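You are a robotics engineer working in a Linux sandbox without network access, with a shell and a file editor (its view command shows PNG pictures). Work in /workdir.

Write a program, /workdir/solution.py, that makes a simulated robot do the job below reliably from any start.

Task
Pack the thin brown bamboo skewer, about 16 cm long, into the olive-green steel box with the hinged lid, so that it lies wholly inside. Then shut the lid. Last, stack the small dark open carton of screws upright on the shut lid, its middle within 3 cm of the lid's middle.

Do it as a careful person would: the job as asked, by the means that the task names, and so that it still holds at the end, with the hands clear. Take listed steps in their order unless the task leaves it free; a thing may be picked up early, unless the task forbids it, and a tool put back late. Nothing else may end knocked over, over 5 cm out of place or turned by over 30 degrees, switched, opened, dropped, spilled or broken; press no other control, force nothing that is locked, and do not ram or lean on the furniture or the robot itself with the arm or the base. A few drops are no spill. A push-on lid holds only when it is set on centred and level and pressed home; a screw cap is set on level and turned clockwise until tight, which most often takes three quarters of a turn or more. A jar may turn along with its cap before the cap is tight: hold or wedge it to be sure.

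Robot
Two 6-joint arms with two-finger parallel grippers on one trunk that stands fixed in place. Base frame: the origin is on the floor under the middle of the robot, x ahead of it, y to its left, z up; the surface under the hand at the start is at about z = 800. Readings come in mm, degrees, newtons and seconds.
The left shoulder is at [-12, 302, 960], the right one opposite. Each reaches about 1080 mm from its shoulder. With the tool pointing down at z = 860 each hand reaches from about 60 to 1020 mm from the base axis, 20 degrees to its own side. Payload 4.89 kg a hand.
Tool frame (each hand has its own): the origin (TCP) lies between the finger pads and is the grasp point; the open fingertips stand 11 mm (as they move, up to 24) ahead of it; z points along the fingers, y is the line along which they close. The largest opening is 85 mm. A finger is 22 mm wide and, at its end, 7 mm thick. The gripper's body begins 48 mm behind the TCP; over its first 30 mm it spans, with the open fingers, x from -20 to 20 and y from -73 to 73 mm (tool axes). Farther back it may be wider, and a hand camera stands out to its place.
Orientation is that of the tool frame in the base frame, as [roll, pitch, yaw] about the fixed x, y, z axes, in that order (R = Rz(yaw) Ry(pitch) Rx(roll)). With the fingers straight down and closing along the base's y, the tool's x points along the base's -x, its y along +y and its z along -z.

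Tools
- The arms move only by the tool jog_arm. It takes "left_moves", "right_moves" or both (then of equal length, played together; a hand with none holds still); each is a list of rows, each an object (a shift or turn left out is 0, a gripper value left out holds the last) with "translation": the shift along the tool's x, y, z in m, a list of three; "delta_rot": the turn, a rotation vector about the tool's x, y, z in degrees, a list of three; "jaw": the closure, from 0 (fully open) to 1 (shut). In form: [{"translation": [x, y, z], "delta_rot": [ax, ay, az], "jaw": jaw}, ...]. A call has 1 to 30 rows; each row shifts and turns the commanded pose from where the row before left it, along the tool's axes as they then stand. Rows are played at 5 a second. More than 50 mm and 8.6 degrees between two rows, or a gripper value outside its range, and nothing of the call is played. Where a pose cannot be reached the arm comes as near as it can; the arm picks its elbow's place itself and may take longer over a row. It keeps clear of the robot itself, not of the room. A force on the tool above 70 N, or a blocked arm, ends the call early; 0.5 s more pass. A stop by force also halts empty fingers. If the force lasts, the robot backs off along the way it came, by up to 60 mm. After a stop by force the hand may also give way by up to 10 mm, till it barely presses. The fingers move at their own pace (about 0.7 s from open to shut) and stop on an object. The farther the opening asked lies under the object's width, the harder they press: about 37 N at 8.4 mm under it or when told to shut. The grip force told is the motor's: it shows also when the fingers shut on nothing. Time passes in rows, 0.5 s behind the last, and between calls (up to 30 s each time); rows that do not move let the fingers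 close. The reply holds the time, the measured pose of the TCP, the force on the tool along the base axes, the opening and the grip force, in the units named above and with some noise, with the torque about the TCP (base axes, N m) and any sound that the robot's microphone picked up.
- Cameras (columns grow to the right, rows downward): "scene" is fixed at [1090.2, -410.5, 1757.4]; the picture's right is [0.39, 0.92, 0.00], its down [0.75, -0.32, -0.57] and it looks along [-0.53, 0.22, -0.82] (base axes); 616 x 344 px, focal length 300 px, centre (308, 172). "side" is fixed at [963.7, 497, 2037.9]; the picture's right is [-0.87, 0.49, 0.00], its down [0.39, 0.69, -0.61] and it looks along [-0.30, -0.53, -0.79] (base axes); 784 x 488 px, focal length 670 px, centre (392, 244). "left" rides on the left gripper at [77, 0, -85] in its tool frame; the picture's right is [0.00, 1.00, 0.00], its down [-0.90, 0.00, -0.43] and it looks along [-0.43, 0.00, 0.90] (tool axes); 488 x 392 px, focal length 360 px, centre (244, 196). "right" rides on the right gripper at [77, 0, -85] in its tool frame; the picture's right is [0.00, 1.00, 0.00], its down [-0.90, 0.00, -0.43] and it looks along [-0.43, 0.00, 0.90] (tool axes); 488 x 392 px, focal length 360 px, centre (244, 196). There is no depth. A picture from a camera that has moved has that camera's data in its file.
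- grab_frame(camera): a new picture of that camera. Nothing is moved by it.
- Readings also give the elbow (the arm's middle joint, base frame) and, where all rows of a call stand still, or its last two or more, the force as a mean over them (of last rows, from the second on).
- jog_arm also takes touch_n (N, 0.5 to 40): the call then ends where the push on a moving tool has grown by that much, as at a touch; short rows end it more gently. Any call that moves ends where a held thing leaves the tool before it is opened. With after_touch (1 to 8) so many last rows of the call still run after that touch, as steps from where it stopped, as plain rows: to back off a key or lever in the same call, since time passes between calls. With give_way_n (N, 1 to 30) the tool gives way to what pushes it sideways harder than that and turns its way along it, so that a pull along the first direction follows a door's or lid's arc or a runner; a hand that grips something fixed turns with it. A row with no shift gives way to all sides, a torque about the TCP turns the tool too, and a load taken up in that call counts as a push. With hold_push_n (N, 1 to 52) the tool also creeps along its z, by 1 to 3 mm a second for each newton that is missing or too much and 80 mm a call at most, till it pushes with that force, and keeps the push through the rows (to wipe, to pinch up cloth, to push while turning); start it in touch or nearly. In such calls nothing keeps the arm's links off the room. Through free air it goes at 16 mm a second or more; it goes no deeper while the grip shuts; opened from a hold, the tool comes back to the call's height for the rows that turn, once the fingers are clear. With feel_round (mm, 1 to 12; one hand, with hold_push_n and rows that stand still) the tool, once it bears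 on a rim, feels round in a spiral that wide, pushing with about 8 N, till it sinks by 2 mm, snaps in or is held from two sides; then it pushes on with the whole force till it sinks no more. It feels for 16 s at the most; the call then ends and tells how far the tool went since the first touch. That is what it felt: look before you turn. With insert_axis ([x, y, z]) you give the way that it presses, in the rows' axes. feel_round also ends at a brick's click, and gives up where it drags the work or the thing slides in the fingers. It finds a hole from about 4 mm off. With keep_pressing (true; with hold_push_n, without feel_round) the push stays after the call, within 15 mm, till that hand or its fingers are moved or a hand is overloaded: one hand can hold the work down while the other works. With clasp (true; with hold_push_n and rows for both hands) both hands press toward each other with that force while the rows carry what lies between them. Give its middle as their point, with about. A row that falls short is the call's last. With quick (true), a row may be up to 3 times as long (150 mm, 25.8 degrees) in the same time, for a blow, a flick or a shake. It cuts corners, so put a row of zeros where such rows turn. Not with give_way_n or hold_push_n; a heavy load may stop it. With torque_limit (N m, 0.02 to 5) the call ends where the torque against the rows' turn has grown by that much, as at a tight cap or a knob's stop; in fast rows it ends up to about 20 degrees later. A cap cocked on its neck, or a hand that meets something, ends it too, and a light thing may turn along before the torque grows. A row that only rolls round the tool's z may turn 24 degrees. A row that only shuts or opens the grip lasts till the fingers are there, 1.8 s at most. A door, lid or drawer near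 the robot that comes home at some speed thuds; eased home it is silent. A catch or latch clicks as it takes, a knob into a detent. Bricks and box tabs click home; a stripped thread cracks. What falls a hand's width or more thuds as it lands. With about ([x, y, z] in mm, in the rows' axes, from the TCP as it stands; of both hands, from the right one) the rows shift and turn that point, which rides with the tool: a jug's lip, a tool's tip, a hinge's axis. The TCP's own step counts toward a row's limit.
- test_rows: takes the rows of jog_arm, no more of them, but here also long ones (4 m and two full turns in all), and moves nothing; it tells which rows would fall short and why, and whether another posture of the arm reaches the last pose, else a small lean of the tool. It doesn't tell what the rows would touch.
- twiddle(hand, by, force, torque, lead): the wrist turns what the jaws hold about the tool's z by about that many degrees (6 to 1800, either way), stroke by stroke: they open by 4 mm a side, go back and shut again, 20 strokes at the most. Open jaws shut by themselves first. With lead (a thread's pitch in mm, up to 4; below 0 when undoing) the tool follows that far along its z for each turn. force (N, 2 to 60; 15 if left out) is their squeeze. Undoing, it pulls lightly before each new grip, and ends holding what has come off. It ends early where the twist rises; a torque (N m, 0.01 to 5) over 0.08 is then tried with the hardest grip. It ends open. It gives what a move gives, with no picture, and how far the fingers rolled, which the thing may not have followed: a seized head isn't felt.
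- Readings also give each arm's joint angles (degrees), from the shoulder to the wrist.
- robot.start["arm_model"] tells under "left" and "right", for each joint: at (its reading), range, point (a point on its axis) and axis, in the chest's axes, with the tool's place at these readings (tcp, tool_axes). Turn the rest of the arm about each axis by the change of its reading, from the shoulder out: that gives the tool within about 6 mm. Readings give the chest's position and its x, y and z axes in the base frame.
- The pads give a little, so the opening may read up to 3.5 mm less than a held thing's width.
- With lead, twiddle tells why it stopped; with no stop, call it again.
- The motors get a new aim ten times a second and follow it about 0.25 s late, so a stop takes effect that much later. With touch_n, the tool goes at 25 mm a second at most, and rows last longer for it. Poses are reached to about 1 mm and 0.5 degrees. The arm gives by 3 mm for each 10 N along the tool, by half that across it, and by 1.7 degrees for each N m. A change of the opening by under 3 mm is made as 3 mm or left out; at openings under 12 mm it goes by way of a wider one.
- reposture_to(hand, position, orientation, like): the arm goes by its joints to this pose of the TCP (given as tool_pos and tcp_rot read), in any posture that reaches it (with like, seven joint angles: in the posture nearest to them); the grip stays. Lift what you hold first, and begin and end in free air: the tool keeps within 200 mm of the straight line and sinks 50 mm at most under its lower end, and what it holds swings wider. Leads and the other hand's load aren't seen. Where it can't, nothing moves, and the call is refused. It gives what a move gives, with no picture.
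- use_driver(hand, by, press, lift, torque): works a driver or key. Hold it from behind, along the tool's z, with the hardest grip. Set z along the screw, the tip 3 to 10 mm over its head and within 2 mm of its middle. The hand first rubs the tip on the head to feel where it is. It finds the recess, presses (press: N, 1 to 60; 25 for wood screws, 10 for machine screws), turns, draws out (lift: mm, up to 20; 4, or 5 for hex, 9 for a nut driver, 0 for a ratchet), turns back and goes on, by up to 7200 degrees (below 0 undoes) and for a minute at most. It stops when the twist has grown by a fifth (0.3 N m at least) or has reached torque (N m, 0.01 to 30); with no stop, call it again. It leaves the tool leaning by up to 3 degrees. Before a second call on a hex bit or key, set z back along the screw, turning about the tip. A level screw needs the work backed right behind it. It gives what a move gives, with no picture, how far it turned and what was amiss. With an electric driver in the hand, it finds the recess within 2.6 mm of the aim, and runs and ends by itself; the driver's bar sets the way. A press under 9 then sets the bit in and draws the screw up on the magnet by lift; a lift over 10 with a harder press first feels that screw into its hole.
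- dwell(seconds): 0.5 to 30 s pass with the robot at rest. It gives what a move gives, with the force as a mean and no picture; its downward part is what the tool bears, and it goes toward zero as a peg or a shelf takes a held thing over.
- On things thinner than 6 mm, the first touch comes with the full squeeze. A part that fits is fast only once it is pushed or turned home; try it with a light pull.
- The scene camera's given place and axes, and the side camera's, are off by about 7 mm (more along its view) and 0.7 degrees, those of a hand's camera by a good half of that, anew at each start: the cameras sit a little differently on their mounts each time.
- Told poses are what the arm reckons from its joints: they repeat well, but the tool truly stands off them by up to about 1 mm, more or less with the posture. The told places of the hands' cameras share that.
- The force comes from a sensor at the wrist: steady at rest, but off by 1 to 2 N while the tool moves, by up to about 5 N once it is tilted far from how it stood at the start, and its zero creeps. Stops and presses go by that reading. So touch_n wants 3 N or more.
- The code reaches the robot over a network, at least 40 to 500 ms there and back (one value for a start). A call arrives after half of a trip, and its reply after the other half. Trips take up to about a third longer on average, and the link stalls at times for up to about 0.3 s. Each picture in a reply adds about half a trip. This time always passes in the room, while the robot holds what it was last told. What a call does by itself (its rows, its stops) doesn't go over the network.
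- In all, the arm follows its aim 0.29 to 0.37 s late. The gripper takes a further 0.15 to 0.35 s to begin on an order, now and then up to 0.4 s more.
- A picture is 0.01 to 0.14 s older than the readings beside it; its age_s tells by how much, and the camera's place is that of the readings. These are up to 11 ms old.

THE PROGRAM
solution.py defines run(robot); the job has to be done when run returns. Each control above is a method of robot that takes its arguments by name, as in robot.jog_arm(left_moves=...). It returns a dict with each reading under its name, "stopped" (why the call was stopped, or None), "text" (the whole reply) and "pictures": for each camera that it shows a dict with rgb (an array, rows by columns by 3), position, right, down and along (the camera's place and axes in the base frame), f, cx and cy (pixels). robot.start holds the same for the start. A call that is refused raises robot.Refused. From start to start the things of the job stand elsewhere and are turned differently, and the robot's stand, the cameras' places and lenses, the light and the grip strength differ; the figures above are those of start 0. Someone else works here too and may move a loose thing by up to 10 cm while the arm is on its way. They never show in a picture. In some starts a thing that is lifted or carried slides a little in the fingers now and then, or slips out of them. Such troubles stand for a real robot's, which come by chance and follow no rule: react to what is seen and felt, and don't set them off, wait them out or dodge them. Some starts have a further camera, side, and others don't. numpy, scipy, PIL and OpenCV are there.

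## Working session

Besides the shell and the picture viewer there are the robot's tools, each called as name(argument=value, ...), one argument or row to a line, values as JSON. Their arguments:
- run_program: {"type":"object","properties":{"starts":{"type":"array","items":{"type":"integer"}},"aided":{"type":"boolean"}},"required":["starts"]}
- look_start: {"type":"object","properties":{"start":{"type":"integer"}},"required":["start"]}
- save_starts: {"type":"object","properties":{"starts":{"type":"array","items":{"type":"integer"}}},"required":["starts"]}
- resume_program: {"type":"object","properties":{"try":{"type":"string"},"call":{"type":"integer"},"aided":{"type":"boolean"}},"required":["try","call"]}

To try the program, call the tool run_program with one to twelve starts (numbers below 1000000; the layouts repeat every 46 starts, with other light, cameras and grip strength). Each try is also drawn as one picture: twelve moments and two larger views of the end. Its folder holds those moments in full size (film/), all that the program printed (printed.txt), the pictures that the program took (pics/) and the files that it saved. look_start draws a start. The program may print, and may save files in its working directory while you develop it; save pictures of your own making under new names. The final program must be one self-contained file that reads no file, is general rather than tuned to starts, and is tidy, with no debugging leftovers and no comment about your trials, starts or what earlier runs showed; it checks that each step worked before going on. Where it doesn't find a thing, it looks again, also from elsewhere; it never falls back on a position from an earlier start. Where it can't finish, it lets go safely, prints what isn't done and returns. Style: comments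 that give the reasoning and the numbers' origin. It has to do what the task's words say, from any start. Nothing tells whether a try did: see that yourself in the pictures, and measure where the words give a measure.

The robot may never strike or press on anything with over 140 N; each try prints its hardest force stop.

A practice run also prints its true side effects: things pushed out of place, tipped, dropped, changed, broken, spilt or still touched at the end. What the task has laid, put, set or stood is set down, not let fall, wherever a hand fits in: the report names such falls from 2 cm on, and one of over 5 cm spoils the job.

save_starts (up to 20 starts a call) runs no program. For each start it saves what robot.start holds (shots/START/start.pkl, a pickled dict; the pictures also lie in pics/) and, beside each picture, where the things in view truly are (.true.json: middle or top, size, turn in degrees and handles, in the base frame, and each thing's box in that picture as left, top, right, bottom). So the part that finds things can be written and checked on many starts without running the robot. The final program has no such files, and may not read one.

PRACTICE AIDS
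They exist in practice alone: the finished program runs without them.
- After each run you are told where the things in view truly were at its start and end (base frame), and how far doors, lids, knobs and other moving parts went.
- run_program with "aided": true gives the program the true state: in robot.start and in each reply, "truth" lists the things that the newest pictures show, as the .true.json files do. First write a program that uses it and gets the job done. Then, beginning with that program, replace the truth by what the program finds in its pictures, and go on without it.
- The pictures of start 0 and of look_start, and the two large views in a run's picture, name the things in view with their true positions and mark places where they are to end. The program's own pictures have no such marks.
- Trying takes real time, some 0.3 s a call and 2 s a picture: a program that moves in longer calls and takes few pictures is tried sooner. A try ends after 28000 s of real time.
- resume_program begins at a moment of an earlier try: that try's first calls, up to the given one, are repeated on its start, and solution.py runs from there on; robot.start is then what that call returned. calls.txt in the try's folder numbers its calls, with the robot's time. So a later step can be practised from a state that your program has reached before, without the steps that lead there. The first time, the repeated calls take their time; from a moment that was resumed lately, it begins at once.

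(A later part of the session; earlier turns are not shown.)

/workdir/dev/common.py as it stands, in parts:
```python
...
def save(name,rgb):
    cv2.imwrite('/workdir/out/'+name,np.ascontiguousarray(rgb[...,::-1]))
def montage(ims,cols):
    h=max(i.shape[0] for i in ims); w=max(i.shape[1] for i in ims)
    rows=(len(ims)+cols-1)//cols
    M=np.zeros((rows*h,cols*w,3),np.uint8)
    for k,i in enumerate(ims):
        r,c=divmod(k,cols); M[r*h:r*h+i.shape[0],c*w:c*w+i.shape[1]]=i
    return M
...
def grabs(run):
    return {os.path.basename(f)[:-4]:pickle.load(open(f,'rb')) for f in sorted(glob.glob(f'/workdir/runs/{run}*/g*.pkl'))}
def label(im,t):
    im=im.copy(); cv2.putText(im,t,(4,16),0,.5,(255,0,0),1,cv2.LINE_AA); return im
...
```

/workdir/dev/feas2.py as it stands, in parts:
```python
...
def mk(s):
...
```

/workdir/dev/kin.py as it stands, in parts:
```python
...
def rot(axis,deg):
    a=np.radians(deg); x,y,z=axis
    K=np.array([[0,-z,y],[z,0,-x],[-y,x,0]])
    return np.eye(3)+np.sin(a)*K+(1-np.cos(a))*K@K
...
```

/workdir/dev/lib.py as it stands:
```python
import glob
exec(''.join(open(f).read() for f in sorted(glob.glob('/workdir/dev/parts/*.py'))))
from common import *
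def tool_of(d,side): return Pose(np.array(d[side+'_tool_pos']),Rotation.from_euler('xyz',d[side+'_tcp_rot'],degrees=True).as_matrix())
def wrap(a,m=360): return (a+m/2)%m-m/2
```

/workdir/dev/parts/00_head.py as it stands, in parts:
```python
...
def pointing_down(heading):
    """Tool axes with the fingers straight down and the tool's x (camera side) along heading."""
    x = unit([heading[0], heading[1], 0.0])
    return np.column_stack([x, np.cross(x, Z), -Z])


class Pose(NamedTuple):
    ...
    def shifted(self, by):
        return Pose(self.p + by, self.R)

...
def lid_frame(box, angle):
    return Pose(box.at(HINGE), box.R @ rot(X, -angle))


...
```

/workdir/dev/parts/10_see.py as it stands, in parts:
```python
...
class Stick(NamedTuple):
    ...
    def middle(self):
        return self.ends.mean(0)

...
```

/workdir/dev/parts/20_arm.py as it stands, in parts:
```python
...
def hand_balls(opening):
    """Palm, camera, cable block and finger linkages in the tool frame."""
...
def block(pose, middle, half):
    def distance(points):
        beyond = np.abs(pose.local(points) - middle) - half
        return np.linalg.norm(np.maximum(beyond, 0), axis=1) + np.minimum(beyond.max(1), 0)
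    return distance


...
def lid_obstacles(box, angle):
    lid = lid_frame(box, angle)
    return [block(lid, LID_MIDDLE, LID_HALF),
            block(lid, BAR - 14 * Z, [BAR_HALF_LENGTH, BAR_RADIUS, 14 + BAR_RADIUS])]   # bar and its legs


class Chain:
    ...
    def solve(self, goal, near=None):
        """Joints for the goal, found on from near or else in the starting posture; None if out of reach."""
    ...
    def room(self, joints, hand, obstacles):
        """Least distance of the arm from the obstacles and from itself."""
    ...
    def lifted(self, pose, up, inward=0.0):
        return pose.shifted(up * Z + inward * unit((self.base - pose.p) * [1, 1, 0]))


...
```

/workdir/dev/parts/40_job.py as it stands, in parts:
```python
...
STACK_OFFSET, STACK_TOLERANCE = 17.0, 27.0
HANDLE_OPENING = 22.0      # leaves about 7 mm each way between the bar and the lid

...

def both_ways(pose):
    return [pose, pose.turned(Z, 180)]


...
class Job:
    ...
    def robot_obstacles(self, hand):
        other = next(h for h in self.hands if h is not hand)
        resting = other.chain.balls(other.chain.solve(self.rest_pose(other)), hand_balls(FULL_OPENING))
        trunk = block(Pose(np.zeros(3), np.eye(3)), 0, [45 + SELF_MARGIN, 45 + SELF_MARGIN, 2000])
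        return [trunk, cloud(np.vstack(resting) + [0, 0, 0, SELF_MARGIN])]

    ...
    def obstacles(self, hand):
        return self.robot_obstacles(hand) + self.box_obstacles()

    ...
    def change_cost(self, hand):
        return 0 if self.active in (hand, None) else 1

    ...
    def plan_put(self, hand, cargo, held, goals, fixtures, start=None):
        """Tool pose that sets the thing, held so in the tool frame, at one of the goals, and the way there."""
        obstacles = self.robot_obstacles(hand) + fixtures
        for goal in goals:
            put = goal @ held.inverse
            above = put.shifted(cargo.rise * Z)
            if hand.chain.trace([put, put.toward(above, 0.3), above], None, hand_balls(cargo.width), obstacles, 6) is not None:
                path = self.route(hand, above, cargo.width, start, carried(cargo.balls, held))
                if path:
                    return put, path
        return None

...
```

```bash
            if not at_box or self.refit_box(view):
                break
            self.find_box()
        else:
            raise Setback("the box could not be made out under the hand")
        put = min((goal @ held.inverse for goal in goals()), key=lambda pose: np.linalg.norm(pose.R - put.R))
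        above = Pose(put.p + cargo.rise * Z, put.R)
        hand.line(above, put.shifted(45 * Z), step=12)
        # The carton weighs 6 N, which the lid has to take over.
        touched = hand.bear_down(55, 1.0 if cargo is SKEWER else 5.0)
        trace('touch', hand.pose, put)
        if not touched or hand.pose.p[2] > put.p[2] + 16:
            raise Setback(f"the {cargo.name} didn't come down where it should")
        self.release(hand, hand.pose @ held)
        hand.line(Pose(hand.pose.p + 45 * Z, put.R), above, step=12)

    def release(self, hand, pose):
        if self.cargo is SKEWER:
            hand.follow([hand.pose.shifted(1.5 * Z)])       # so that the tips don't drag on the floor
        hand.grip(max(self.cargo.width + 8, 14))
        self.last_seen[self.cargo.name] = Pose.upright(*pose.p[:2], self.level(pose.p), pose.yaw)
        self.cargo, hand.load = None, None

    def level(self, point):
        return TABLE_Z + (LID_TOP if self.box and not self.lid_angle and self.over_box(point) else 0)

    # ------------------------------------------------------------------------- the lid
    def plan_swing(self, angles):
        options = sorted(itertools.product(self.hands, (1, -1), (0, 20, -20), (0, 15)),
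                         key=lambda o: abs(o[2]) / 2 + o[3] + 8 * self.change_cost(o[0]))
        for hand, *grip in options:
            arc = [handle_grip(self.box, angle, *grip) for angle in angles]
            before, after = (pose.shifted(-70 * pose.R[:, 2]) for pose in (arc[0], arc[-1]))
            if hand.chain.trace([before, *arc[::3], after], None, hand_balls(HANDLE_OPENING),
                                self.robot_obstacles(hand), 5) is not None:
                path = self.route(hand, before, HANDLE_OPENING)
                if path:
                    return hand, grip, path
        raise Setback("no arm can follow the lid's handle")

    def swing_lid(self, goal):
        """Lead the lid by its handle to the angle goal, since it would slam if it were let fall."""
        angles = np.linspace(self.lid_angle, goal, 29)
        hand, grip, path = self.plan_swing(angles)
        trace('swing', hand.side, grip)
        self.travel(hand, path, HANDLE_OPENING)
        if not self.refit_box(hand.look()):
            raise Setback("the box is no longer where it was seen")
        arc = [handle_grip(self.box, angle, *grip) for angle in angles]
        hand.line(arc[0].shifted(-35 * arc[0].R[:, 2]), step=12)
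        if hand.probe(arc[0]) and np.linalg.norm(hand.pose.p - arc[0].p) > 6:
            raise Setback("a finger met the lid or its handle")
        hand.grip(0)
        trace('width', hand.opening, hand.force)
        if not hand.holds(2 * BAR_RADIUS):
            hand.grip(HANDLE_OPENING)
            raise Setback("the fingers missed the handle")
        stopped = hand.follow(arc[1:-1], touch_n=15)
        if not stopped:
            # The last degrees go by touch, and a little beyond, so that the lid is home when let go.
            hand.probe(handle_grip(self.box, goal + np.sign(goal - self.lid_angle) * 2, *grip))
        trace('swung', hand.pose, arc[-1], hand.force)
        hand.grip(HANDLE_OPENING)
        if np.linalg.norm(hand.pose.p - arc[-1].p) > 7:
            raise Setback("something stops the lid")
        self.lid_angle = goal
        self.back_off(hand)

    # ------------------------------------------------------------------------- the three steps
    def pack(self):
        def goals():
            return both_ways(self.box.shifted(BOX_FLOOR * Z))

        def fixtures():
            # The closed hand just fits between the long walls, along the box and in its middle.
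            ends = [block(self.box, [sign * (BOX_HALF[0] - BOX_WALL / 2), 0, BOX_HALF[2]], [BOX_WALL / 2, *BOX_HALF[1:]])
                    for sign in (-1, 1)]
            return ends + lid_obstacles(self.box, LID_OPEN)

        def packed(skewer):
            # Looked at from above, an end that lay on the rim would seem to be beyond the floor's edge.
            return self.over_box(skewer.at(np.outer((-1, 1), X) * (SKEWER_LENGTH / 2 - 8)))

        self.find_box()
        if not self.lid_angle:
            self.swing_lid(LID_OPEN)
        skewer = self.find_skewer()
        if not packed(skewer):
            self.carry(SKEWER, skewer, self.find_skewer, goals, fixtures)
            if not packed(self.find_skewer()):
                raise Setback("the skewer isn't inside the box")

    def shut(self):
        self.find_box()
        if self.lid_angle:
            self.swing_lid(0.0)
            self.find_box()
        if self.lid_angle:
            raise Setback("the lid is still open")

    def stack(self):
        def goals():
            return both_ways(self.box @ Pose.upright(0, STACK_OFFSET, LID_TOP, 0))

        def stacked(carton):
            middle = lid_frame(self.box, 0).at(LID_MIDDLE)
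            return carton.p[2] > TABLE_Z + LID_TOP / 2 and flat_distance(carton.p, middle) < STACK_TOLERANCE

        if self.setbacks:
            self.shut()
        carton = self.find_carton()
        if not stacked(carton):
            self.carry(CARTON, carton, self.find_carton, goals, list)
            if not stacked(self.find_carton()):
                raise Setback("the carton isn't on the lid's middle")

    # ------------------------------------------------------------------------- after a setback
    @staticmethod
    def back_off(hand):
        """Draw the hand back along its fingers, the way it came, till it is over all low things."""
        distance = max(70.0, CLUTTER_Z + 50 - hand.pose.p[2])
        hand.follow(spaced([hand.pose, hand.pose.shifted(-distance * hand.pose.R[:, 2])], 12))

    def recover(self):
        """Get the working hand empty and clear; what it still holds goes back to where it was taken."""
        hand = self.active
        if hand is None or hand in self.parked:
            return
        if self.cargo and not hand.holds(self.cargo.width):
            point = hand.pose.p
            self.last_seen[self.cargo.name] = Pose.upright(*point[:2], self.level(point), hand.pose.yaw)
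            self.cargo, hand.load = None, None
        if hand.pose.p[2] < TABLE_Z + 230:
            self.back_off(hand)
        if self.cargo:
            over = self.taken_at.shifted(30 * Z)
            path = self.route(hand, hand.chain.lifted(over, 100, 40), self.cargo.width)
            if path is None:
                raise Setback(f"the {self.cargo.name} can't be taken back")
            self.travel(hand, path)
            hand.line(over)
            hand.bear_down(45, 1.0)
            self.release(hand, hand.pose)
            self.back_off(hand)

    def attempt(self, step):
        """Do the step, with new tries after setbacks. Returns the last setback, or None when it is done."""
        trouble, self.setbacks = None, 0
        while self.setbacks < TRIES:
            try:
                if trouble:
                    self.recover()
                step()
                return None
            except Setback as setback:
                print(f"Setback: {setback}.")
                trouble, self.setbacks = setback, self.setbacks + 1
        return trouble

    def leave(self):
        if self.setbacks == TRIES:
            self.recover()
        for hand in self.hands:
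            self.park(hand)


def run(robot):
    job = Job(robot)
    steps = {"pack the skewer": job.pack, "shut the lid": job.shut, "stack the carton": job.stack}
    for number, step in enumerate(steps.values()):
        trouble = job.attempt(step)
        if trouble:
            print(f"Not done, because {trouble}: {', '.join(list(steps)[number:])}.")
            break
    else:
        print("Done: the skewer is packed, the lid shut and the carton stacked on it.")
    try:
        job.leave()
    except Setback as setback:
        print(f"The arms are not at rest: {setback}.")
E
python3 - <<'E'
p='/workdir/dev/parts/40_job.py'; s=open(p).read()
s=s.replace('''    def carry(self, cargo, find, goals, fixtures):
        """Find the thing and set it at one of goals(), by way of a bare spot if no one grip does it."""
        pose = find()
''','''    def carry(self, cargo, pose, find, goals, fixtures):
        """Take the thing at pose to one of goals(), by way of a bare spot if no one grip does it."""
''')
open(p,'w').write(s)
p='/workdir/dev/parts/00_head.py'; s=open(p).read()
s=s.replace("SELF_MARGIN = 15.0 ","TRIES = 6                  # for each of the three steps\nSELF_MARGIN = 15.0 ")
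open(p,'w').write(s)
p='/workdir/dev/parts/10_see.py'; s=open(p).read()
s=s.replace('''        return unit(self.ends[1] - self.ends[0])

''','''        return unit(self.ends[1] - self.ends[0])

    @property
    def pose(self):
        """Its frame on the bench."""
        return Pose.upright(*self.middle[:2], TABLE_Z, np.degrees(np.arctan2(*self.direction[1::-1])))

''',1)
s=s.rstrip('\n')+'''


def held_skewer(view, tool, held):
    """The skewer's pose in the tool frame, corrected by where its end on the camera's side shows."""
    skewer = tool @ held
    direction = skewer.R[:, 0]
    fingers = skewer.at([held.inverse.p[0], 0, SKEWER_RADIUS])
    stick = trace_stick(view, fingers + 45 * direction, direction, skewer.R[:, 2])
    if stick is None:
        return held
    # 3 mm are added for a point that tapers out of sight. An end beyond the picture gives only a bound.
    slide = skewer.local(stick.ends[1])[0] + 3 - SKEWER_LENGTH / 2
    return held @ Pose.upright(slide if stick.closed[1] else max(slide, 0), 0, 0, 0)


def held_carton(view, tool, held):
    """The carton's pose in the tool frame, corrected by where its rim shows across the camera's side."""
    slides = np.arange(-25, 25.1, 0.5)
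    carton = tool @ held
    edge = lattice([RIM_HALF[0]], np.linspace(-20, 20, 21), [RIM[0, 2]])
    found = np.array([np.median(view.sample(view.light, carton.at(edge + slide * X))) for slide in slides])
    # The rim is the first pale line beyond the dark inside.
    pale = np.flatnonzero(found > np.median(found[:20]) + 0.25)
    return held @ Pose.upright(slides[pale[0]], 0, 0, 0) if len(pale) else held


'''
open(p,'w').write(s)
E
cat > build.py <<'E'
import glob,sys,re
src=''.join(open(f).read() for f in sorted(glob.glob('/workdir/dev/parts/*.py')))
if len(sys.argv)>1 and sys.argv[1]=='final':
    src=''.join(l for l in src.splitlines(True) if not re.match(r'\s*trace\(',l))
else:
    src+=open('/workdir/dev/devtail.py').read()
open('/workdir/solution.py','w').write(src)
E
cat > devtail.py <<'E'


# ---- development only
import pickle, time
LOG=[]; STATE={'n':0}
def fmt(a):
    if isinstance(a,Pose):
        e=Rotation.from_matrix(a.R).as_euler('xyz',degrees=True)
        return '(%.1f %.1f %.1f|%.0f %.0f %.1f)'%(*a.p,*e)
    if isinstance(a,(list,tuple)): return '['+' '.join(map(fmt,a))+']'
    if isinstance(a,(float,np.floating)): return '%.2f'%a
    return str(a)
def trace(*a): LOG.append('%s %s'%(STATE.get('clock'),' '.join(map(fmt,a))))
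NAMES={'long bamboo skewer':'sk','steel battery box':'box','battery box lid':'lid','box of wood screws':'ct'}
class Spy:
    def __init__(s,robot): s.r=robot; s.start=robot.start; s.Refused=robot.Refused; s.last=dict(robot.start)
    def jog_arm(s,**k):
        r=s.r.jog_arm(**k); s.last.update(r); STATE['clock']=r['clock']
        h=[l for l in r['text'].split('\n') if l.startswith('heard')]
        if h or (r['stopped'] and 'as was asked' not in r['stopped']): trace('   !!',h,r['stopped'])
        return r
    def grab_frame(s,camera):
        r=s.r.grab_frame(camera=camera); d=dict(s.last,**r); d.pop('arm_model',None)
        pickle.dump(d,open('g%02d_%s.pkl'%(STATE['n'],camera),'wb'))
        trace('  pic %d %s'%(STATE['n'],camera),*['%s %s %s'%(NAMES[t['name']],t['centre'],t.get('yaw',t.get('now'))) for t in r.get('truth',[]) if t['name'] in NAMES])
        STATE['n']+=1
        return r
_run=run
def run(robot):
    t=time.process_time()
    try: _run(Spy(robot))
    finally:
        trace('cpu',time.process_time()-t)
        open('log.txt','w').write('\n'.join(LOG)+'\n')
E
cat > feas2.py <<'E'
from lib import *
import time,sys
def trace(*a): pass
class R:
    def __init__(s,d): s.start=d
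camera_shift=lambda *a:(np.zeros(3),0)
def mk(s):
    d=load(s);T=truth(s); J=Job(R(d))
    for h in J.hands:
        h.pose=J.rest_pose(h); h.joints=h.chain.solve(h.pose)
    P=lambda n:Pose.upright(*T[n]['centre'][:2],800,T[n]['yaw'])
    J.box=P('steel battery box')
    return J,P('long bamboo skewer'),P('box of wood screws')
def desc(p):
    if not p: return 'NONE'
    h,take,held,path=p; g=held.inverse
    return '%s pitch %d along %d z %d'%(h.side[0],round(np.degrees(np.arcsin(g.R[0,2]))),g.p[0],g.p[2])
if __name__=='__main__':
  for s in (map(int,sys.argv[1:]) if sys.argv[1:] else range(46)):
    J,sk,ct=mk(s); t=time.time()
    ends=[block(J.box,[sg*98.5,0,42.5],[1.5,60,42.5]) for sg in(-1,1)]+lid_obstacles(J.box,105)
    a=desc(J.plan_take(SKEWER,sk,both_ways(J.box.shifted(4*Z)),ends))
    try: h,g,p=J.plan_swing(np.linspace(105,0,29)); b=h.side[0]+str(g)
    except Setback: b='NOSWING'
    J.lid_angle=0
    c=desc(J.plan_take(CARTON,ct,both_ways(J.box@Pose.upright(0,17,91,0)),[]))
    print(s,J.box.p[:2],round(J.box.yaw),sk.p[:2],ct.p[:2],'|',a,'|',b,'|',c,'| %.1f'%(time.time()-t),flush=True)
E
python3 feas2.py
```

```text
0 [526. -63.] 159 [ 946. -134.] [ 487. -240.] | NONE | r[1, 0, 0] | r pitch 0 along 0 z 30 | 6.3
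1 [466. 106.] 122 [ 896. -134.] [ 508. -159.] | NONE | l[1, 0, 0] | r pitch 0 along 0 z 30 | 7.1
2 [445.  48.] 103 [ 896. -134.] [ 434. -147.] | NONE | r[1, 0, 0] | r pitch 0 along 0 z 30 | 6.5
3 [550. 212.] 6 [946. -34.] [494. -94.] | NONE | l[-1, 0, 0] | r pitch 0 along 0 z 30 | 5.9
4 [527. 446.] 93 [896. -34.] [ 530. -146.] | NONE | NOSWING | l pitch 0 along 0 z 30 | 7.0
5 [472. 473.] -88 [846. -34.] [ 415. -244.] | NONE | l[1, 0, 0] | l pitch 0 along 0 z 30 | 7.9
6 [561. 180.] -100 [946. -84.] [ 584. -231.] | NONE | l[1, 0, 15] | r pitch 0 along 0 z 30 | 5.6
7 [601.  36.] 64 [946. -84.] [ 618. -205.] | NONE | r[1, 0, 0] | r pitch 0 along 0 z 30 | 5.6
8 [489. -66.] 163 [ 846. -134.] [ 560. -280.] | NONE | r[1, 0, 0] | r pitch 0 along 0 z 30 | 5.9
9 [548. -85.] 31 [ 896. -134.] [ 435. -291.] | NONE | r[-1, 0, 0] | r pitch 0 along 0 z 30 | 6.1
10 [630. 281.] -83 [946. -84.] [589.  -5.] | NONE | NOSWING | l pitch 0 along 0 z 30 | 5.8
11 [517. -33.] 30 [896. -34.] [ 421. -277.] | NONE | r[-1, 0, 0] | r pitch 0 along 0 z 30 | 6.1
12 [491.  32.] -179 [ 846. -134.] [ 446. -270.] | NONE | r[1, 0, 0] | r pitch 0 along 0 z 30 | 5.9
13 [507. 412.] -90 [896. -84.] [ 596. -146.] | NONE | l[1, 0, 0] | l pitch 0 along 0 z 30 | 6.8
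14 [499. 196.] 121 [846. -84.] [ 441. -302.] | NONE | l[1, 0, 0] | r pitch 0 along 0 z 30 | 6.4
15 [509.   4.] -11 [946. -34.] [ 670. -139.] | NONE | l[-1, 0, 0] | r pitch 0 along 0 z 30 | 6.0
16 [471.  19.] 93 [846. -34.] [ 435. -193.] | NONE | r[1, 0, 0] | r pitch 0 along 0 z 30 | 6.4
17 [437.  85.] -85 [896. -84.] [ 464. -100.] | NONE | l[1, 0, 0] | r pitch 0 along 0 z 30 | 6.0
18 [423. 328.] -134 [846. -84.] [ 503. -346.] | NONE | l[1, 0, 0] | r pitch 0 along 0 z 30 | 6.2
19 [533. 334.] 66 [ 946. -134.] [628.  42.] | NONE | l[-1, 0, 15] | l pitch 0 along 0 z 30 | 5.9
20 [635. -91.] -118 [946. -84.] [ 631. -304.] | NONE | r[-1, 0, 15] | r pitch 0 along 0 z 30 | 5.0
21 [569. 176.] 88 [946. -34.] [ 515. -263.] | NONE | r[1, 0, 0] | r pitch 0 along 0 z 30 | 5.1
22 [491. 230.] -74 [896. -34.] [ 491. -143.] | NONE | l[1, 0, 0] | r pitch 0 along 0 z 30 | 5.2
23 [486. 340.] 14 [ 896. -134.] [ 451. -102.] | NONE | l[-1, 0, 0] | l pitch 0 along 0 z 30 | 5.6
24 [560.  40.] 13 [896. -34.] [ 414. -209.] | NONE | l[-1, 0, 0] | r pitch 0 along 0 z 30 | 5.4
25 [508.  37.] 87 [ 896. -134.] [ 501. -289.] | NONE | r[1, 0, 0] | r pitch 0 along 0 z 30 | 5.6
26 [460. 185.] 122 [846. -34.] [ 441. -219.] | NONE | l[1, 0, 0] | r pitch 0 along 0 z 30 | 5.7
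27 [531. 433.] 128 [ 946. -134.] [ 661. -182.] | NONE | l[1, 0, 0] | l pitch 0 along 0 z 30 | 5.7
28 [570. 123.] -81 [896. -34.] [446.  81.] | NONE | l[1, 0, 15] | l pitch 24 along -20 z 30 | 5.7
29 [514. 222.] 57 [896. -84.] [ 439. -316.] | NONE | NOSWING | r pitch 0 along 0 z 30 | 5.9
30 [527. 434.] -10 [896. -34.] [495. -47.] | NONE | l[1, 0, 0] | l pitch 0 along 0 z 30 | 5.7
31 [460.  68.] -103 [846. -84.] [ 404. -175.] | NONE | r[1, 0, 0] | r pitch 0 along 0 z 30 | 5.3
32 [438. 441.] -51 [846. -34.] [ 426. -155.] | NONE | l[1, 0, 0] | l pitch 0 along 0 z 30 | 6.4
33 [580. 169.] -68 [ 946. -134.] [ 616. -258.] | NONE | l[1, 0, 0] | r pitch 0 along 0 z 30 | 4.8
34 [492.  63.] 90 [846. -84.] [ 459. -241.] | NONE | r[1, 0, 0] | r pitch 0 along 0 z 30 | 5.1
35 [550.  49.] -177 [896. -84.] [ 579. -213.] | NONE | r[1, 0, 0] | r pitch 0 along 0 z 30 | 5.2
36 [505.  56.] 161 [896. -84.] [ 475. -207.] | NONE | l[1, 0, 0] | r pitch 0 along 0 z 30 | 5.3
37 [464. 172.] -151 [ 846. -134.] [375.   1.] | NONE | r[1, 0, 0] | l pitch 0 along 0 z 30 | 5.0
38 [544.  97.] 49 [896. -84.] [ 607. -363.] | NONE | r[-1, 0, 0] | r pitch 0 along 0 z 30 | 5.4
39 [485. 169.] -93 [846. -34.] [412. -43.] | NONE | l[1, 0, 0] | r pitch 0 along 0 z 30 | 5.4
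40 [507. 491.] 88 [846. -84.] [535.  83.] | NONE | NOSWING | l pitch 0 along 0 z 30 | 6.7
41 [400.  48.] -84 [846. -84.] [ 460. -357.] | NONE | r[1, 0, 0] | r pitch 0 along 0 z 30 | 5.6
42 [610. 320.] -79 [946. -84.] [ 514. -113.] | NONE | l[1, 0, 15] | l pitch 0 along 0 z 30 | 5.4
43 [441. 111.] 91 [ 896. -134.] [561.  73.] | NONE | r[1, 0, 15] | NONE | 6.3
44 [ 611. -122.] -103 [946. -84.] [ 506. -361.] | NONE | r[-1, 0, 15] | r pitch 0 along 0 z 30 | 4.7
45 [476. 387.] -87 [846. -84.] [ 363. -209.] | NONE | l[1, 0, 0] | l pitch 0 along 0 z 30 | 5.7
```

```bash
cd /workdir/dev; cat > q.py <<'E'
from feas2 import *
J,sk,ct=mk(8); h=J.hands[0]
cost,grip=min(SKEWER.grips,key=lambda g:g[0])
for way in both_ways(sk):
    take=way@grip; q=h.chain.solve(take); print(take.p,q)
    if q is not None:
        print(h.chain.room(q,hand_balls(18),J.obstacles(h)))
        for inw in(0,50): print(h.chain.solve(h.chain.lifted(take,150,inw),q))
ends=[block(J.box,[sg*98.5,0,42.5],[1.5,60,42.5]) for sg in(-1,1)]+lid_obstacles(J.box,105)
for g in both_ways(J.box.shifted(4*Z)):
    put=g@grip; q=h.chain.solve(put); print(put.p,q)
    if q is not None: print([round(h.chain.room(q,hand_balls(4),[o]),1) for o in ends+J.robot_obstacles(h)])
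E
python3 q.py
```

```text
[ 853.55184469 -143.32575154  824.76034087] [  10.04493463   57.27307371   51.05954751  108.3209904    90.0011686
 -118.95680197]
101.27873971708263
[  10.04482921   52.61019822   37.62643052   90.22683543   90.00095085
 -118.9569088 ]
[   9.45950716   43.14949107   54.70765712   97.84598023   90.00111288
 -119.54223111]
[ 838.44815531 -124.67424846  824.76034087] [ 11.50561378  55.95497913  53.64870329 109.60055219  89.99987065
  62.50386815]
101.33612241915455
[11.505974   50.92033516 40.75482899 91.66493875 90.00077406 62.50423672]
[10.90866998 41.86936481 56.93512156 98.79325059 90.0008907  61.90693198]
[477.52434293 -62.49153954 828.76034087] [ 26.44871082  22.31048363 113.82132269 136.11990836  90.00092195
  43.446954  ]
[np.float64(75.5), np.float64(16.8), np.float64(4.7), np.float64(38.9), np.float64(101.3), np.float64(101.3)]
[500.47565707 -69.50846046 828.76034087] [  24.73361839   23.70111223  111.58784806  135.27708423   90.00115431
 -138.26813981]
[np.float64(16.8), np.float64(75.5), np.float64(4.7), np.float64(37.8), np.float64(101.3), np.float64(101.3)]
```

```bash
cd /workdir/dev; python3 - <<'E'
p='/workdir/dev/parts/40_job.py'; s=open(p).read()
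s=s.replace("hand_balls(cargo.width), obstacles, 6) is not None","hand_balls(cargo.width), obstacles, 3) is not None")
a=s.index('HANDLE_OPENING = 22.0'); b=s.index('def both_ways')
s=s[:a]+'''HANDLE_OPENING = 20.0      # leaves 6 mm to the bar on each side, and as much to the lid


def handle_grip(box, angle, side, open_lean, shut_lean, pitch):
    """Tool pose on the handle's bar with the lid at angle, the tips 10 mm past the bar's middle.

    The bar rolls between the pads, so the hand only has to lean back enough to clear the open lid.
    """
    lean = shut_lean + (open_lean - shut_lean) * angle / LID_OPEN
    axes = box.R @ rot(X, -lean) @ pointing_down(side * X) @ rot(Y, pitch)
    return Pose(lid_frame(box, angle).at(BAR) - 14 * axes[:, 2], axes)


'''+s[b:]
s=s.replace('''        options = sorted(itertools.product(self.hands, (1, -1), (0, 20, -20), (0, 15)),
                         key=lambda o: abs(o[2]) / 2 + o[3] + 8 * self.change_cost(o[0]))
''','''        options = sorted(itertools.product(self.hands, (1, -1), (30, 22, 15), (0, 20, -20), (0, 15, -15, 30)),
                         key=lambda o: 1.5 * (30 - o[2]) + abs(o[3]) / 3 + 0.7 * abs(o[4]) + 8 * self.change_cost(o[0]))
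''')
open(p,'w').write(s)
E
python3 feas2.py
```

```text
0 [526. -63.] 159 [ 946. -134.] [ 487. -240.] | r pitch 0 along 12 z 24 | r[1, 30, 0, 0] | r pitch 0 along 0 z 30 | 0.2
1 [466. 106.] 122 [ 896. -134.] [ 508. -159.] | r pitch 0 along 12 z 24 | l[1, 30, 0, 0] | r pitch 0 along 0 z 30 | 0.3
2 [445.  48.] 103 [ 896. -134.] [ 434. -147.] | r pitch 0 along 12 z 24 | l[1, 30, 0, 0] | r pitch 0 along 0 z 30 | 0.3
3 [550. 212.] 6 [946. -34.] [494. -94.] | l pitch 18 along -33 z 26 | l[-1, 30, 0, 0] | r pitch 0 along 0 z 30 | 2.0
4 [527. 446.] 93 [896. -34.] [ 530. -146.] | l pitch 0 along 35 z 24 | l[1, 30, 0, 30] | l pitch 0 along 0 z 30 | 1.1
5 [472. 473.] -88 [846. -34.] [ 415. -244.] | l pitch 0 along 12 z 24 | l[1, 30, 0, 0] | l pitch 0 along 0 z 30 | 0.3
6 [561. 180.] -100 [946. -84.] [ 584. -231.] | r pitch 18 along 13 z 26 | l[1, 30, 0, 15] | r pitch 0 along 0 z 30 | 1.4
7 [601.  36.] 64 [946. -84.] [ 618. -205.] | r pitch 18 along 13 z 26 | r[1, 30, 0, 0] | r pitch 0 along 0 z 30 | 1.4
8 [489. -66.] 163 [ 846. -134.] [ 560. -280.] | r pitch 0 along 12 z 24 | r[1, 30, 0, 0] | r pitch 0 along 0 z 30 | 0.2
9 [548. -85.] 31 [ 896. -134.] [ 435. -291.] | r pitch 0 along 12 z 24 | r[-1, 30, 0, 0] | r pitch 0 along 0 z 30 | 0.2
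10 [630. 281.] -83 [946. -84.] [589.  -5.] | r pitch 18 along 13 z 26 | l[1, 22, 0, 0] | l pitch 0 along 0 z 30 | 1.6
11 [517. -33.] 30 [896. -34.] [ 421. -277.] | r pitch 0 along 12 z 24 | r[-1, 30, 0, 0] | r pitch 0 along 0 z 30 | 0.3
12 [491.  32.] -179 [ 846. -134.] [ 446. -270.] | r pitch 0 along 12 z 24 | r[1, 30, 0, 0] | r pitch 0 along 0 z 30 | 0.2
13 [507. 412.] -90 [896. -84.] [ 596. -146.] | r pitch 18 along -10 z 26 | l[1, 30, 0, 0] | l pitch 0 along 0 z 30 | 2.0
14 [499. 196.] 121 [846. -84.] [ 441. -302.] | r pitch 0 along 12 z 24 | l[1, 30, 0, 0] | r pitch 0 along 0 z 30 | 0.3
15 [509.   4.] -11 [946. -34.] [ 670. -139.] | l pitch 27 along 9 z 26 | l[-1, 30, 0, 0] | r pitch 0 along 0 z 30 | 1.8
16 [471.  19.] 93 [846. -34.] [ 435. -193.] | r pitch 0 along 12 z 24 | l[1, 30, 0, 0] | r pitch 0 along 0 z 30 | 0.3
17 [437.  85.] -85 [896. -84.] [ 464. -100.] | r pitch 0 along 12 z 24 | l[1, 30, 0, 0] | r pitch 0 along 0 z 30 | 0.2
18 [423. 328.] -134 [846. -84.] [ 503. -346.] | r pitch 0 along 12 z 24 | l[1, 30, 0, 0] | r pitch 0 along 0 z 30 | 0.2
19 [533. 334.] 66 [ 946. -134.] [628.  42.] | r pitch 0 along 35 z 24 | l[-1, 30, 0, 15] | l pitch 0 along 0 z 30 | 0.6
20 [635. -91.] -118 [946. -84.] [ 631. -304.] | l pitch 27 along -14 z 26 | r[1, 30, 0, -15] | r pitch 0 along 0 z 30 | 2.3
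21 [569. 176.] 88 [946. -34.] [ 515. -263.] | l pitch 18 along -33 z 26 | r[1, 30, 0, 0] | r pitch 0 along 0 z 30 | 2.0
22 [491. 230.] -74 [896. -34.] [ 491. -143.] | r pitch 0 along 12 z 24 | l[1, 30, 0, 0] | r pitch 0 along 0 z 30 | 0.2
23 [486. 340.] 14 [ 896. -134.] [ 451. -102.] | r pitch 0 along 12 z 24 | l[-1, 30, 0, 0] | l pitch 0 along 0 z 30 | 0.2
24 [560.  40.] 13 [896. -34.] [ 414. -209.] | r pitch 0 along 12 z 24 | l[-1, 30, 0, 0] | r pitch 0 along 0 z 30 | 0.2
25 [508.  37.] 87 [ 896. -134.] [ 501. -289.] | r pitch 0 along 12 z 24 | r[1, 30, 0, 0] | r pitch 0 along 0 z 30 | 0.2
26 [460. 185.] 122 [846. -34.] [ 441. -219.] | r pitch 0 along 12 z 24 | l[1, 30, 0, 0] | r pitch 0 along 0 z 30 | 0.3
27 [531. 433.] 128 [ 946. -134.] [ 661. -182.] | NONE | l[1, 30, 0, 0] | l pitch 0 along 0 z 30 | 6.3
28 [570. 123.] -81 [896. -34.] [446.  81.] | r pitch 0 along 12 z 24 | l[1, 30, 0, 15] | l pitch 24 along -20 z 30 | 1.0
29 [514. 222.] 57 [896. -84.] [ 439. -316.] | r pitch 0 along 12 z 24 | l[-1, 30, 0, 30] | r pitch 0 along 0 z 30 | 1.7
30 [527. 434.] -10 [896. -34.] [495. -47.] | l pitch 0 along 35 z 24 | l[1, 30, 0, 0] | l pitch 0 along 0 z 30 | 0.6
31 [460.  68.] -103 [846. -84.] [ 404. -175.] | r pitch 0 along 12 z 24 | r[1, 30, 0, 0] | r pitch 0 along 0 z 30 | 0.2
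32 [438. 441.] -51 [846. -34.] [ 426. -155.] | l pitch 0 along 12 z 24 | l[1, 30, 0, 0] | l pitch 0 along 0 z 30 | 0.3
33 [580. 169.] -68 [ 946. -134.] [ 616. -258.] | r pitch 0 along 12 z 24 | l[1, 30, 0, 0] | r pitch 0 along 0 z 30 | 0.3
34 [492.  63.] 90 [846. -84.] [ 459. -241.] | r pitch 0 along 12 z 24 | r[1, 30, 0, 0] | r pitch 0 along 0 z 30 | 0.2
35 [550.  49.] -177 [896. -84.] [ 579. -213.] | r pitch 0 along 12 z 24 | r[1, 30, 0, 0] | r pitch 0 along 0 z 30 | 0.2
36 [505.  56.] 161 [896. -84.] [ 475. -207.] | r pitch 0 along 12 z 24 | r[1, 30, 0, 0] | r pitch 0 along 0 z 30 | 0.3
37 [464. 172.] -151 [ 846. -134.] [375.   1.] | r pitch 0 along 12 z 24 | r[1, 30, 0, 0] | l pitch 0 along 0 z 30 | 0.2
38 [544.  97.] 49 [896. -84.] [ 607. -363.] | r pitch 0 along 12 z 24 | r[-1, 30, 0, 0] | r pitch 0 along 0 z 30 | 0.2
39 [485. 169.] -93 [846. -34.] [412. -43.] | r pitch 0 along 12 z 24 | l[1, 30, 0, 0] | r pitch 0 along 0 z 30 | 0.2
40 [507. 491.] 88 [846. -84.] [535.  83.] | l pitch 0 along 35 z 24 | l[-1, 30, 0, 30] | l pitch 0 along 0 z 30 | 0.7
41 [400.  48.] -84 [846. -84.] [ 460. -357.] | r pitch 0 along 12 z 24 | r[1, 30, 0, 0] | r pitch 0 along 0 z 30 | 0.2
42 [610. 320.] -79 [946. -84.] [ 514. -113.] | r pitch 18 along 13 z 26 | l[1, 30, 0, 15] | l pitch 0 along 0 z 30 | 1.5
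43 [441. 111.] 91 [ 896. -134.] [561.  73.] | r pitch 0 along 12 z 24 | r[1, 30, 0, 0] | NONE | 0.9
44 [ 611. -122.] -103 [946. -84.] [ 506. -361.] | r pitch 9 along -49 z 25 | r[1, 30, 0, -15] | r pitch 0 along 0 z 30 | 2.0
45 [476. 387.] -87 [846. -84.] [ 363. -209.] | l pitch 0 along 35 z 24 | l[1, 30, 0, 0] | l pitch 0 along 0 z 30 | 0.5
```

```bash
cd /workdir/dev; python3 build.py; wc -l ../solution.py
```

```text
1275 ../solution.py
```

run_program(
  starts=[2,4,20],
  aided=true,
)

```text
start 2: the program ran to its end; ended at 244 s after 104 calls; force stops 0; side effects: none; picture: runs/008_start2/film.png
truly, at the start (base frame, mm): long bamboo skewer middle [896.0, -134.0, 802.0], turned -51.0 degrees; steel battery box middle [445.0, 48.0, 842.0], turned 103.0 degrees; battery box lid middle [364.0, 29.0, 949.0], turned to 105.0 degrees (shut 0.0, open 105.0); box of wood screws middle [434.0, -147.0, 826.0], turned -90.0 degrees
truly, at the end (base frame, mm): long bamboo skewer middle [448.0, 48.0, 806.0], turned 104.0 degrees; steel battery box middle [448.0, 49.0, 842.0], turned 104.0 degrees; battery box lid middle [450.0, 50.0, 890.0], turned to -0.0 degrees (shut 0.0, open 105.0); box of wood screws middle [434.0, -147.0, 826.0], turned -90.0 degrees; anticlockwise spare propeller middle [430.0, -560.0, 803.0], turned -96.0 degrees
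truly, parts that move: battery box lid turns from 0 (shut) to 105 (open) degrees: 105 at the start, -0 to 105 on the way, -0 at the end; tape lock slides from 0 (shut) to 5 (open) mm: 0 at the start, 0 to 0 on the way, 0 at the end; front left motor turns from 0 (shut) to 360 (open) degrees: -0 at the start, -0 to -0 on the way, -0 at the end; rear left motor turns from 0 (shut) to 360 (open) degrees: 0 at the start, 0 to 0 on the way, 0 at the end; flight camera turns from 0 (shut) to 50 (open) degrees: 17 at the start, 17 to 17 on the way, 17 at the end; pitch stick turns from -26 (shut) to 26 (open) degrees: 0 at the start, 0 to 0 on the way, 0 at the end; charger mode dial turns from 0 (shut) to 120 (open) degrees: 120 at the start, 120 to 120 on the way, 120 at the end; bench scale tare button slides from 0 (shut) to 2 (open) mm: -0 at the start, -0 to -0 on the way, -0 at the end
Setback: the skewer is no longer where it was seen.
Setback: the carton is no longer where it was seen.
Setback: the carton is no longer where it was seen.
Setback: the carton is no longer where it was seen.
Setback: the carton is no longer where it was seen.
Setback: the carton is no longer where it was seen.
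Setback: the carton is no longer where it was seen.
Not done, because the carton is no longer where it was seen: stack the carton.

start 4: the program ran to its end; ended at 0 s after 0 calls; force stops 0; side effects: none; picture: runs/008_start4/film.png
truly, at the start (base frame, mm): long bamboo skewer middle [896.0, -34.0, 802.0], turned -51.0 degrees; steel battery box middle [527.0, 446.0, 842.0], turned 93.0 degrees; battery box lid middle [444.0, 442.0, 949.0], turned to 105.0 degrees (shut 0.0, open 105.0); box of wood screws middle [530.0, -146.0, 826.0], turned -90.0 degrees
truly, at the end (base frame, mm): long bamboo skewer middle [896.0, -34.0, 802.0], turned -51.0 degrees; steel battery box middle [527.0, 446.0, 842.0], turned 93.0 degrees; battery box lid middle [444.0, 442.0, 949.0], turned to 105.0 degrees (shut 0.0, open 105.0); box of wood screws middle [530.0, -146.0, 826.0], turned -90.0 degrees
truly, parts that move: battery box lid turns from 0 (shut) to 105 (open) degrees: 105 at the start, 105 to 105 on the way, 105 at the end
Setback: the right arm has no free way to its rest.
Setback: the right arm has no free way to its rest.
Setback: the right arm has no free way to its rest.
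Setback: the right arm has no free way to its rest.
Setback: the right arm has no free way to its rest.
Setback: the right arm has no free way to its rest.
Not done, because the right arm has no free way to its rest: pack the skewer, shut the lid, stack the carton.
The arms are not at rest: the right arm has no free way to its rest.

start 20: the program ran to its end; ended at 5 s after 1 calls; force stops 0; side effects: none; picture: runs/008_start20/film.png
truly, at the start (base frame, mm): long bamboo skewer middle [946.0, -84.0, 802.0], turned -51.0 degrees; steel battery box middle [635.0, -91.0, 842.0], turned -118.0 degrees; battery box lid middle [709.0, -130.0, 949.0], turned to 105.0 degrees (shut 0.0, open 105.0); box of wood screws middle [631.0, -304.0, 826.0], turned -90.0 degrees
truly, at the end (base frame, mm): long bamboo skewer middle [946.0, -84.0, 802.0], turned -51.0 degrees; steel battery box middle [635.0, -91.0, 842.0], turned -118.0 degrees; battery box lid middle [709.0, -130.0, 949.0], turned to 105.0 degrees (shut 0.0, open 105.0); box of wood screws middle [631.0, -304.0, 826.0], turned -90.0 degrees
truly, parts that move: battery box lid turns from 0 (shut) to 105 (open) degrees: 105 at the start, 105 to 105 on the way, 105 at the end
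Setback: the left arm has no free way to its rest.
Setback: the left arm has no free way to its rest.
Setback: the left arm has no free way to its rest.
Setback: the left arm has no free way to its rest.
Setback: the left arm has no free way to its rest.
Setback: the left arm has no free way to its rest.
Not done, because the left arm has no free way to its rest: pack the skewer, shut the lid, stack the carton.
The arms are not at rest: the left arm has no free way to its rest.
```

```bash
cd /workdir/dev; wc -l parts/*; cut -c1-200 ../runs/008_start2/log.txt | head -60; cat > m.py <<'E'
from common import *
import sys
G=grabs(sys.argv[1]); sel=[int(a) for a in sys.argv[2:]]
ims=[label(list(g['pictures'].values())[0]['rgb'],k) for k,g in G.items() if not sel or int(k[1:3]) in sel]
save('m.png',montage(ims,min(4,len(ims))))
E
python3 m.py 008_start2/ 0 1 2 3 4 5 6 7 8 9 10 11
```

```text
  128 parts/00_head.py
  333 parts/10_see.py
  155 parts/20_arm.py
   89 parts/30_hand.py
  536 parts/40_job.py
 1241 total
5.6   pic 0 left sk [896.0, -134.0, 802.0] -51.0 box [445.0, 48.0, 842.0] 103.0 lid [364.0, 29.0, 949.0] 105.0 ct [434.0, -147.0, 826.0] -90.0
5.6 box (444.8 50.9 800.0|0 0 103.1) 0.87 105.00
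16.6   pic 1 right sk [896.0, -134.0, 802.0] -51.0 box [445.0, 48.0, 842.0] 103.0 lid [364.0, 29.0, 949.0] 105.0 ct [434.0, -147.0, 826.0] -90.0
16.6 sticks [[(899.6 -134.1 800.0|0 0 -50.8) 146 [True True]]]
16.6 take right (907.2 -143.4 824.8|180 0 -50.8) (12.0 0.0 24.8|180 0 0.0)
27.9   pic 2 right sk [896.0, -134.0, 802.0] -51.0 box [445.0, 48.0, 842.0] 103.0 lid [364.0, 29.0, 949.0] 105.0 ct [434.0, -147.0, 826.0] -90.0
27.9 last [(925.3 -166.1 800.0|0 0 -50.8) 69.00 [False True]]
39.8   pic 3 right sk [896.0, -134.0, 802.0] -51.0 box [445.0, 48.0, 842.0] 103.0 lid [364.0, 29.0, 949.0] 105.0 ct [434.0, -147.0, 826.0] -90.0
39.8 box (447.0 50.6 800.0|0 0 103.1) 0.90 105.00
44.2   pic 4 right sk [896.0, -134.0, 802.0] -51.0 box [445.0, 48.0, 842.0] 103.0 lid [364.0, 29.0, 949.0] 105.0 ct [434.0, -147.0, 826.0] -90.0
44.2 sticks [[(899.7 -133.8 800.0|0 0 -50.8) 147 [True True]]]
44.2 take right (907.3 -143.1 824.8|180 0 -50.8) (12.0 0.0 24.8|180 0 0.0)
55.5   pic 5 right sk [896.0, -134.0, 802.0] -51.0 box [445.0, 48.0, 842.0] 103.0 lid [364.0, 29.0, 949.0] 105.0 ct [434.0, -147.0, 826.0] -90.0
55.5 last [(924.8 -165.5 800.0|0 0 -50.8) 70.00 [False True]]
63.2 width 4.00
74.3   pic 6 right sk [448.0, 50.0, 957.0] 103.0 box [445.0, 48.0, 842.0] 103.0 lid [364.0, 29.0, 949.0] 105.0 ct [434.0, -147.0, 826.0] -90.0
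74.3 held (9.0 0.0 24.8|180 0 0.0)
74.3 refit (445.2 50.0 800.0|0 0 103.5) 0.88
82.0 touch (442.4 59.3 829.7|-180 0 103.4) (443.1 58.8 828.8|180 0 103.5)
91.9   pic 7 right sk [445.0, 47.0, 806.0] 104.0 box [445.0, 48.0, 842.0] 104.0 lid [364.0, 28.0, 949.0] 105.0 ct [434.0, -147.0, 826.0] -90.0
91.9 sticks [[(446.3 46.0 800.0|0 0 -76.7) 156 [True True]] [(367.7 100.9 800.0|0 0 102.9) 126 [True True]] [(438.7 -122.3 800.0|0 0 -1.5) 63 [True True]]]
93.8   pic 8 right sk [445.0, 47.0, 806.0] 104.0 box [445.0, 48.0, 842.0] 104.0 lid [364.0, 28.0, 949.0] 105.0 ct [434.0, -147.0, 826.0] -90.0
93.8 box (446.1 47.6 800.0|0 0 103.9) 0.84 105.00
93.8 swing right [1 30 0 0]
98.8   pic 9 right sk [445.0, 47.0, 806.0] 104.0 box [445.0, 48.0, 842.0] 104.0 lid [364.0, 28.0, 949.0] 105.0 ct [434.0, -147.0, 826.0] -90.0
98.8 refit (446.1 54.8 800.0|0 0 103.4) 0.88
105.0 width 8.00 [ 1.5 -0.7  0.4]
115.3    !! [heard: thud] stopped in row 3 (right hand): the force on the tool changed by as much as was asked; the commanded pose now lies on the row's line, as far along as the tool got
115.3 swung (485.7 64.3 931.0|-180 0 103.4) (485.0 64.0 932.5|180 0 103.4) [0.6 0.9 0.5]
121.0   pic 10 right sk [448.0, 48.0, 806.0] 104.0 box [448.0, 49.0, 842.0] 104.0 lid [450.0, 50.0, 890.0] -0.0 ct [434.0, -147.0, 826.0] -90.0
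121.0 box (445.3 50.8 800.0|0 0 103.6) 0.88 0.00
127.9   pic 11 right sk [448.0, 48.0, 806.0] 104.0 box [448.0, 49.0, 842.0] 104.0 lid [450.0, 50.0, 890.0] -0.0 ct [434.0, -147.0, 826.0] -90.0
127.9 carton (898.4 -600.7 800.0|0 0 -2.2) 0.09
132.8   pic 12 right sk [448.0, 48.0, 806.0] 104.0 box [448.0, 49.0, 842.0] 104.0 lid [450.0, 50.0, 890.0] -0.0 ct [434.0, -147.0, 826.0] -90.0
132.8 carton (433.7 -146.0 800.0|0 0 89.7) 0.93
132.8 refit (445.5 50.4 800.0|0 0 103.9) 0.84
132.8 take right (433.7 -146.0 830.0|180 0 89.7) (0.0 0.0 30.0|180 0 0.0)
137.0   pic 13 right sk [448.0, 48.0, 806.0] 104.0 box [448.0, 49.0, 842.0] 104.0 lid [450.0, 50.0, 890.0] -0.0 ct [434.0, -147.0, 826.0] -90.0
137.0 last (434.0 -146.2 800.0|0 0 89.4) 0.38
141.8   pic 14 right sk [448.0, 48.0, 806.0] 104.0 box [448.0, 49.0, 842.0] 104.0 lid [450.0, 50.0, 890.0] -0.0 ct [434.0, -147.0, 826.0] -90.0
141.8 box (445.5 50.5 800.0|0 0 103.2) 0.93 0.00
146.0   pic 15 right sk [448.0, 48.0, 806.0] 104.0 box [448.0, 49.0, 842.0] 104.0 lid [450.0, 50.0, 890.0] -0.0 ct [434.0, -147.0, 826.0] -90.0
146.0 carton (434.1 -148.9 800.0|0 0 90.1) 0.79
146.0 refit (448.1 49.8 800.0|0 0 103.4) 0.91
146.0 take right (434.1 -148.9 830.0|180 0 90.1) (0.0 0.0 30.0|180 0 0.0)
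152.5   pic 16 right sk [448.0, 48.0, 806.0] 104.0 box [448.0, 49.0, 842.0] 104.0 lid [450.0, 50.0, 890.0] -0.0 ct [434.0, -147.0, 826.0] -90.0
152.5 last (434.0 -146.2 800.0|0 0 89.5) 0.47
164.4   pic 17 right sk [448.0, 48.0, 806.0] 104.0 box [448.0, 49.0, 842.0] 104.0 lid [450.0, 50.0, 890.0] -0.0 ct [434.0, -147.0, 826.0] -90.0
164.4 box (448.1 50.3 800.0|0 0 103.5) 0.78 0.00
170.3   pic 18 right sk [448.0, 48.0, 806.0] 104.0 box [448.0, 49.0, 842.0] 104.0 lid [450.0, 50.0, 890.0] -0.0 ct [434.0, -147.0, 826.0] -90.0
170.3 carton (434.4 -148.7 800.0|0 0 89.9) 0.83
170.3 refit (448.1 49.9 800.0|0 0 103.5) 0.92
170.3 take right (434.4 -148.7 830.0|180 0 89.9) (0.0 0.0 30.0|180 0 0.0)
176.7   pic 19 right sk [448.0, 48.0, 806.0] 104.0 box [448.0, 49.0, 842.0] 104.0 lid [450.0, 50.0, 890.0] -0.0 ct [434.0, -147.0, 826.0] -90.0
176.7 last (434.3 -146.0 800.0|0 0 89.2) 0.47
188.6   pic 20 right sk [448.0, 48.0, 806.0] 104.0 box [448.0, 49.0, 842.0] 104.0 lid [450.0, 50.0, 890.0] -0.0 ct [434.0, -147.0, 826.0] -90.0
188.6 box (448.1 50.2 800.0|0 0 103.4) 0.78 0.00
191.9   pic 21 right sk [448.0, 48.0, 806.0] 104.0 box [448.0, 49.0, 842.0] 104.0 lid [450.0, 50.0, 890.0] -0.0 ct [434.0, -147.0, 826.0] -90.0
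191.9 carton (436.2 -147.8 800.0|0 0 89.9) 0.96
191.9 refit (448.7 50.5 800.0|0 0 103.8) 0.88Traceback (most recent call last):
  File "/workdir/dev/m.py", line 5, in <module>
    save('m.png',montage(ims,min(4,len(ims))))
                 ~~~~~~~^^^^^^^^^^^^^^^^^^^^^
  File "/workdir/dev/common.py", line 17, in montage
    h=max(i.shape[0] for i in ims); w=max(i.shape[1] for i in ims)
ValueError: max() iterable argument is empty
```

```bash
cd /workdir/dev; sed -i "s#/workdir/runs/{run}\*/g\*.pkl#/workdir/runs/{run}/g*.pkl#" common.py; python3 m.py 008_start2 0 1 2 6 7 9 10 11 12 13 15 16
```

```text
(no output)
```

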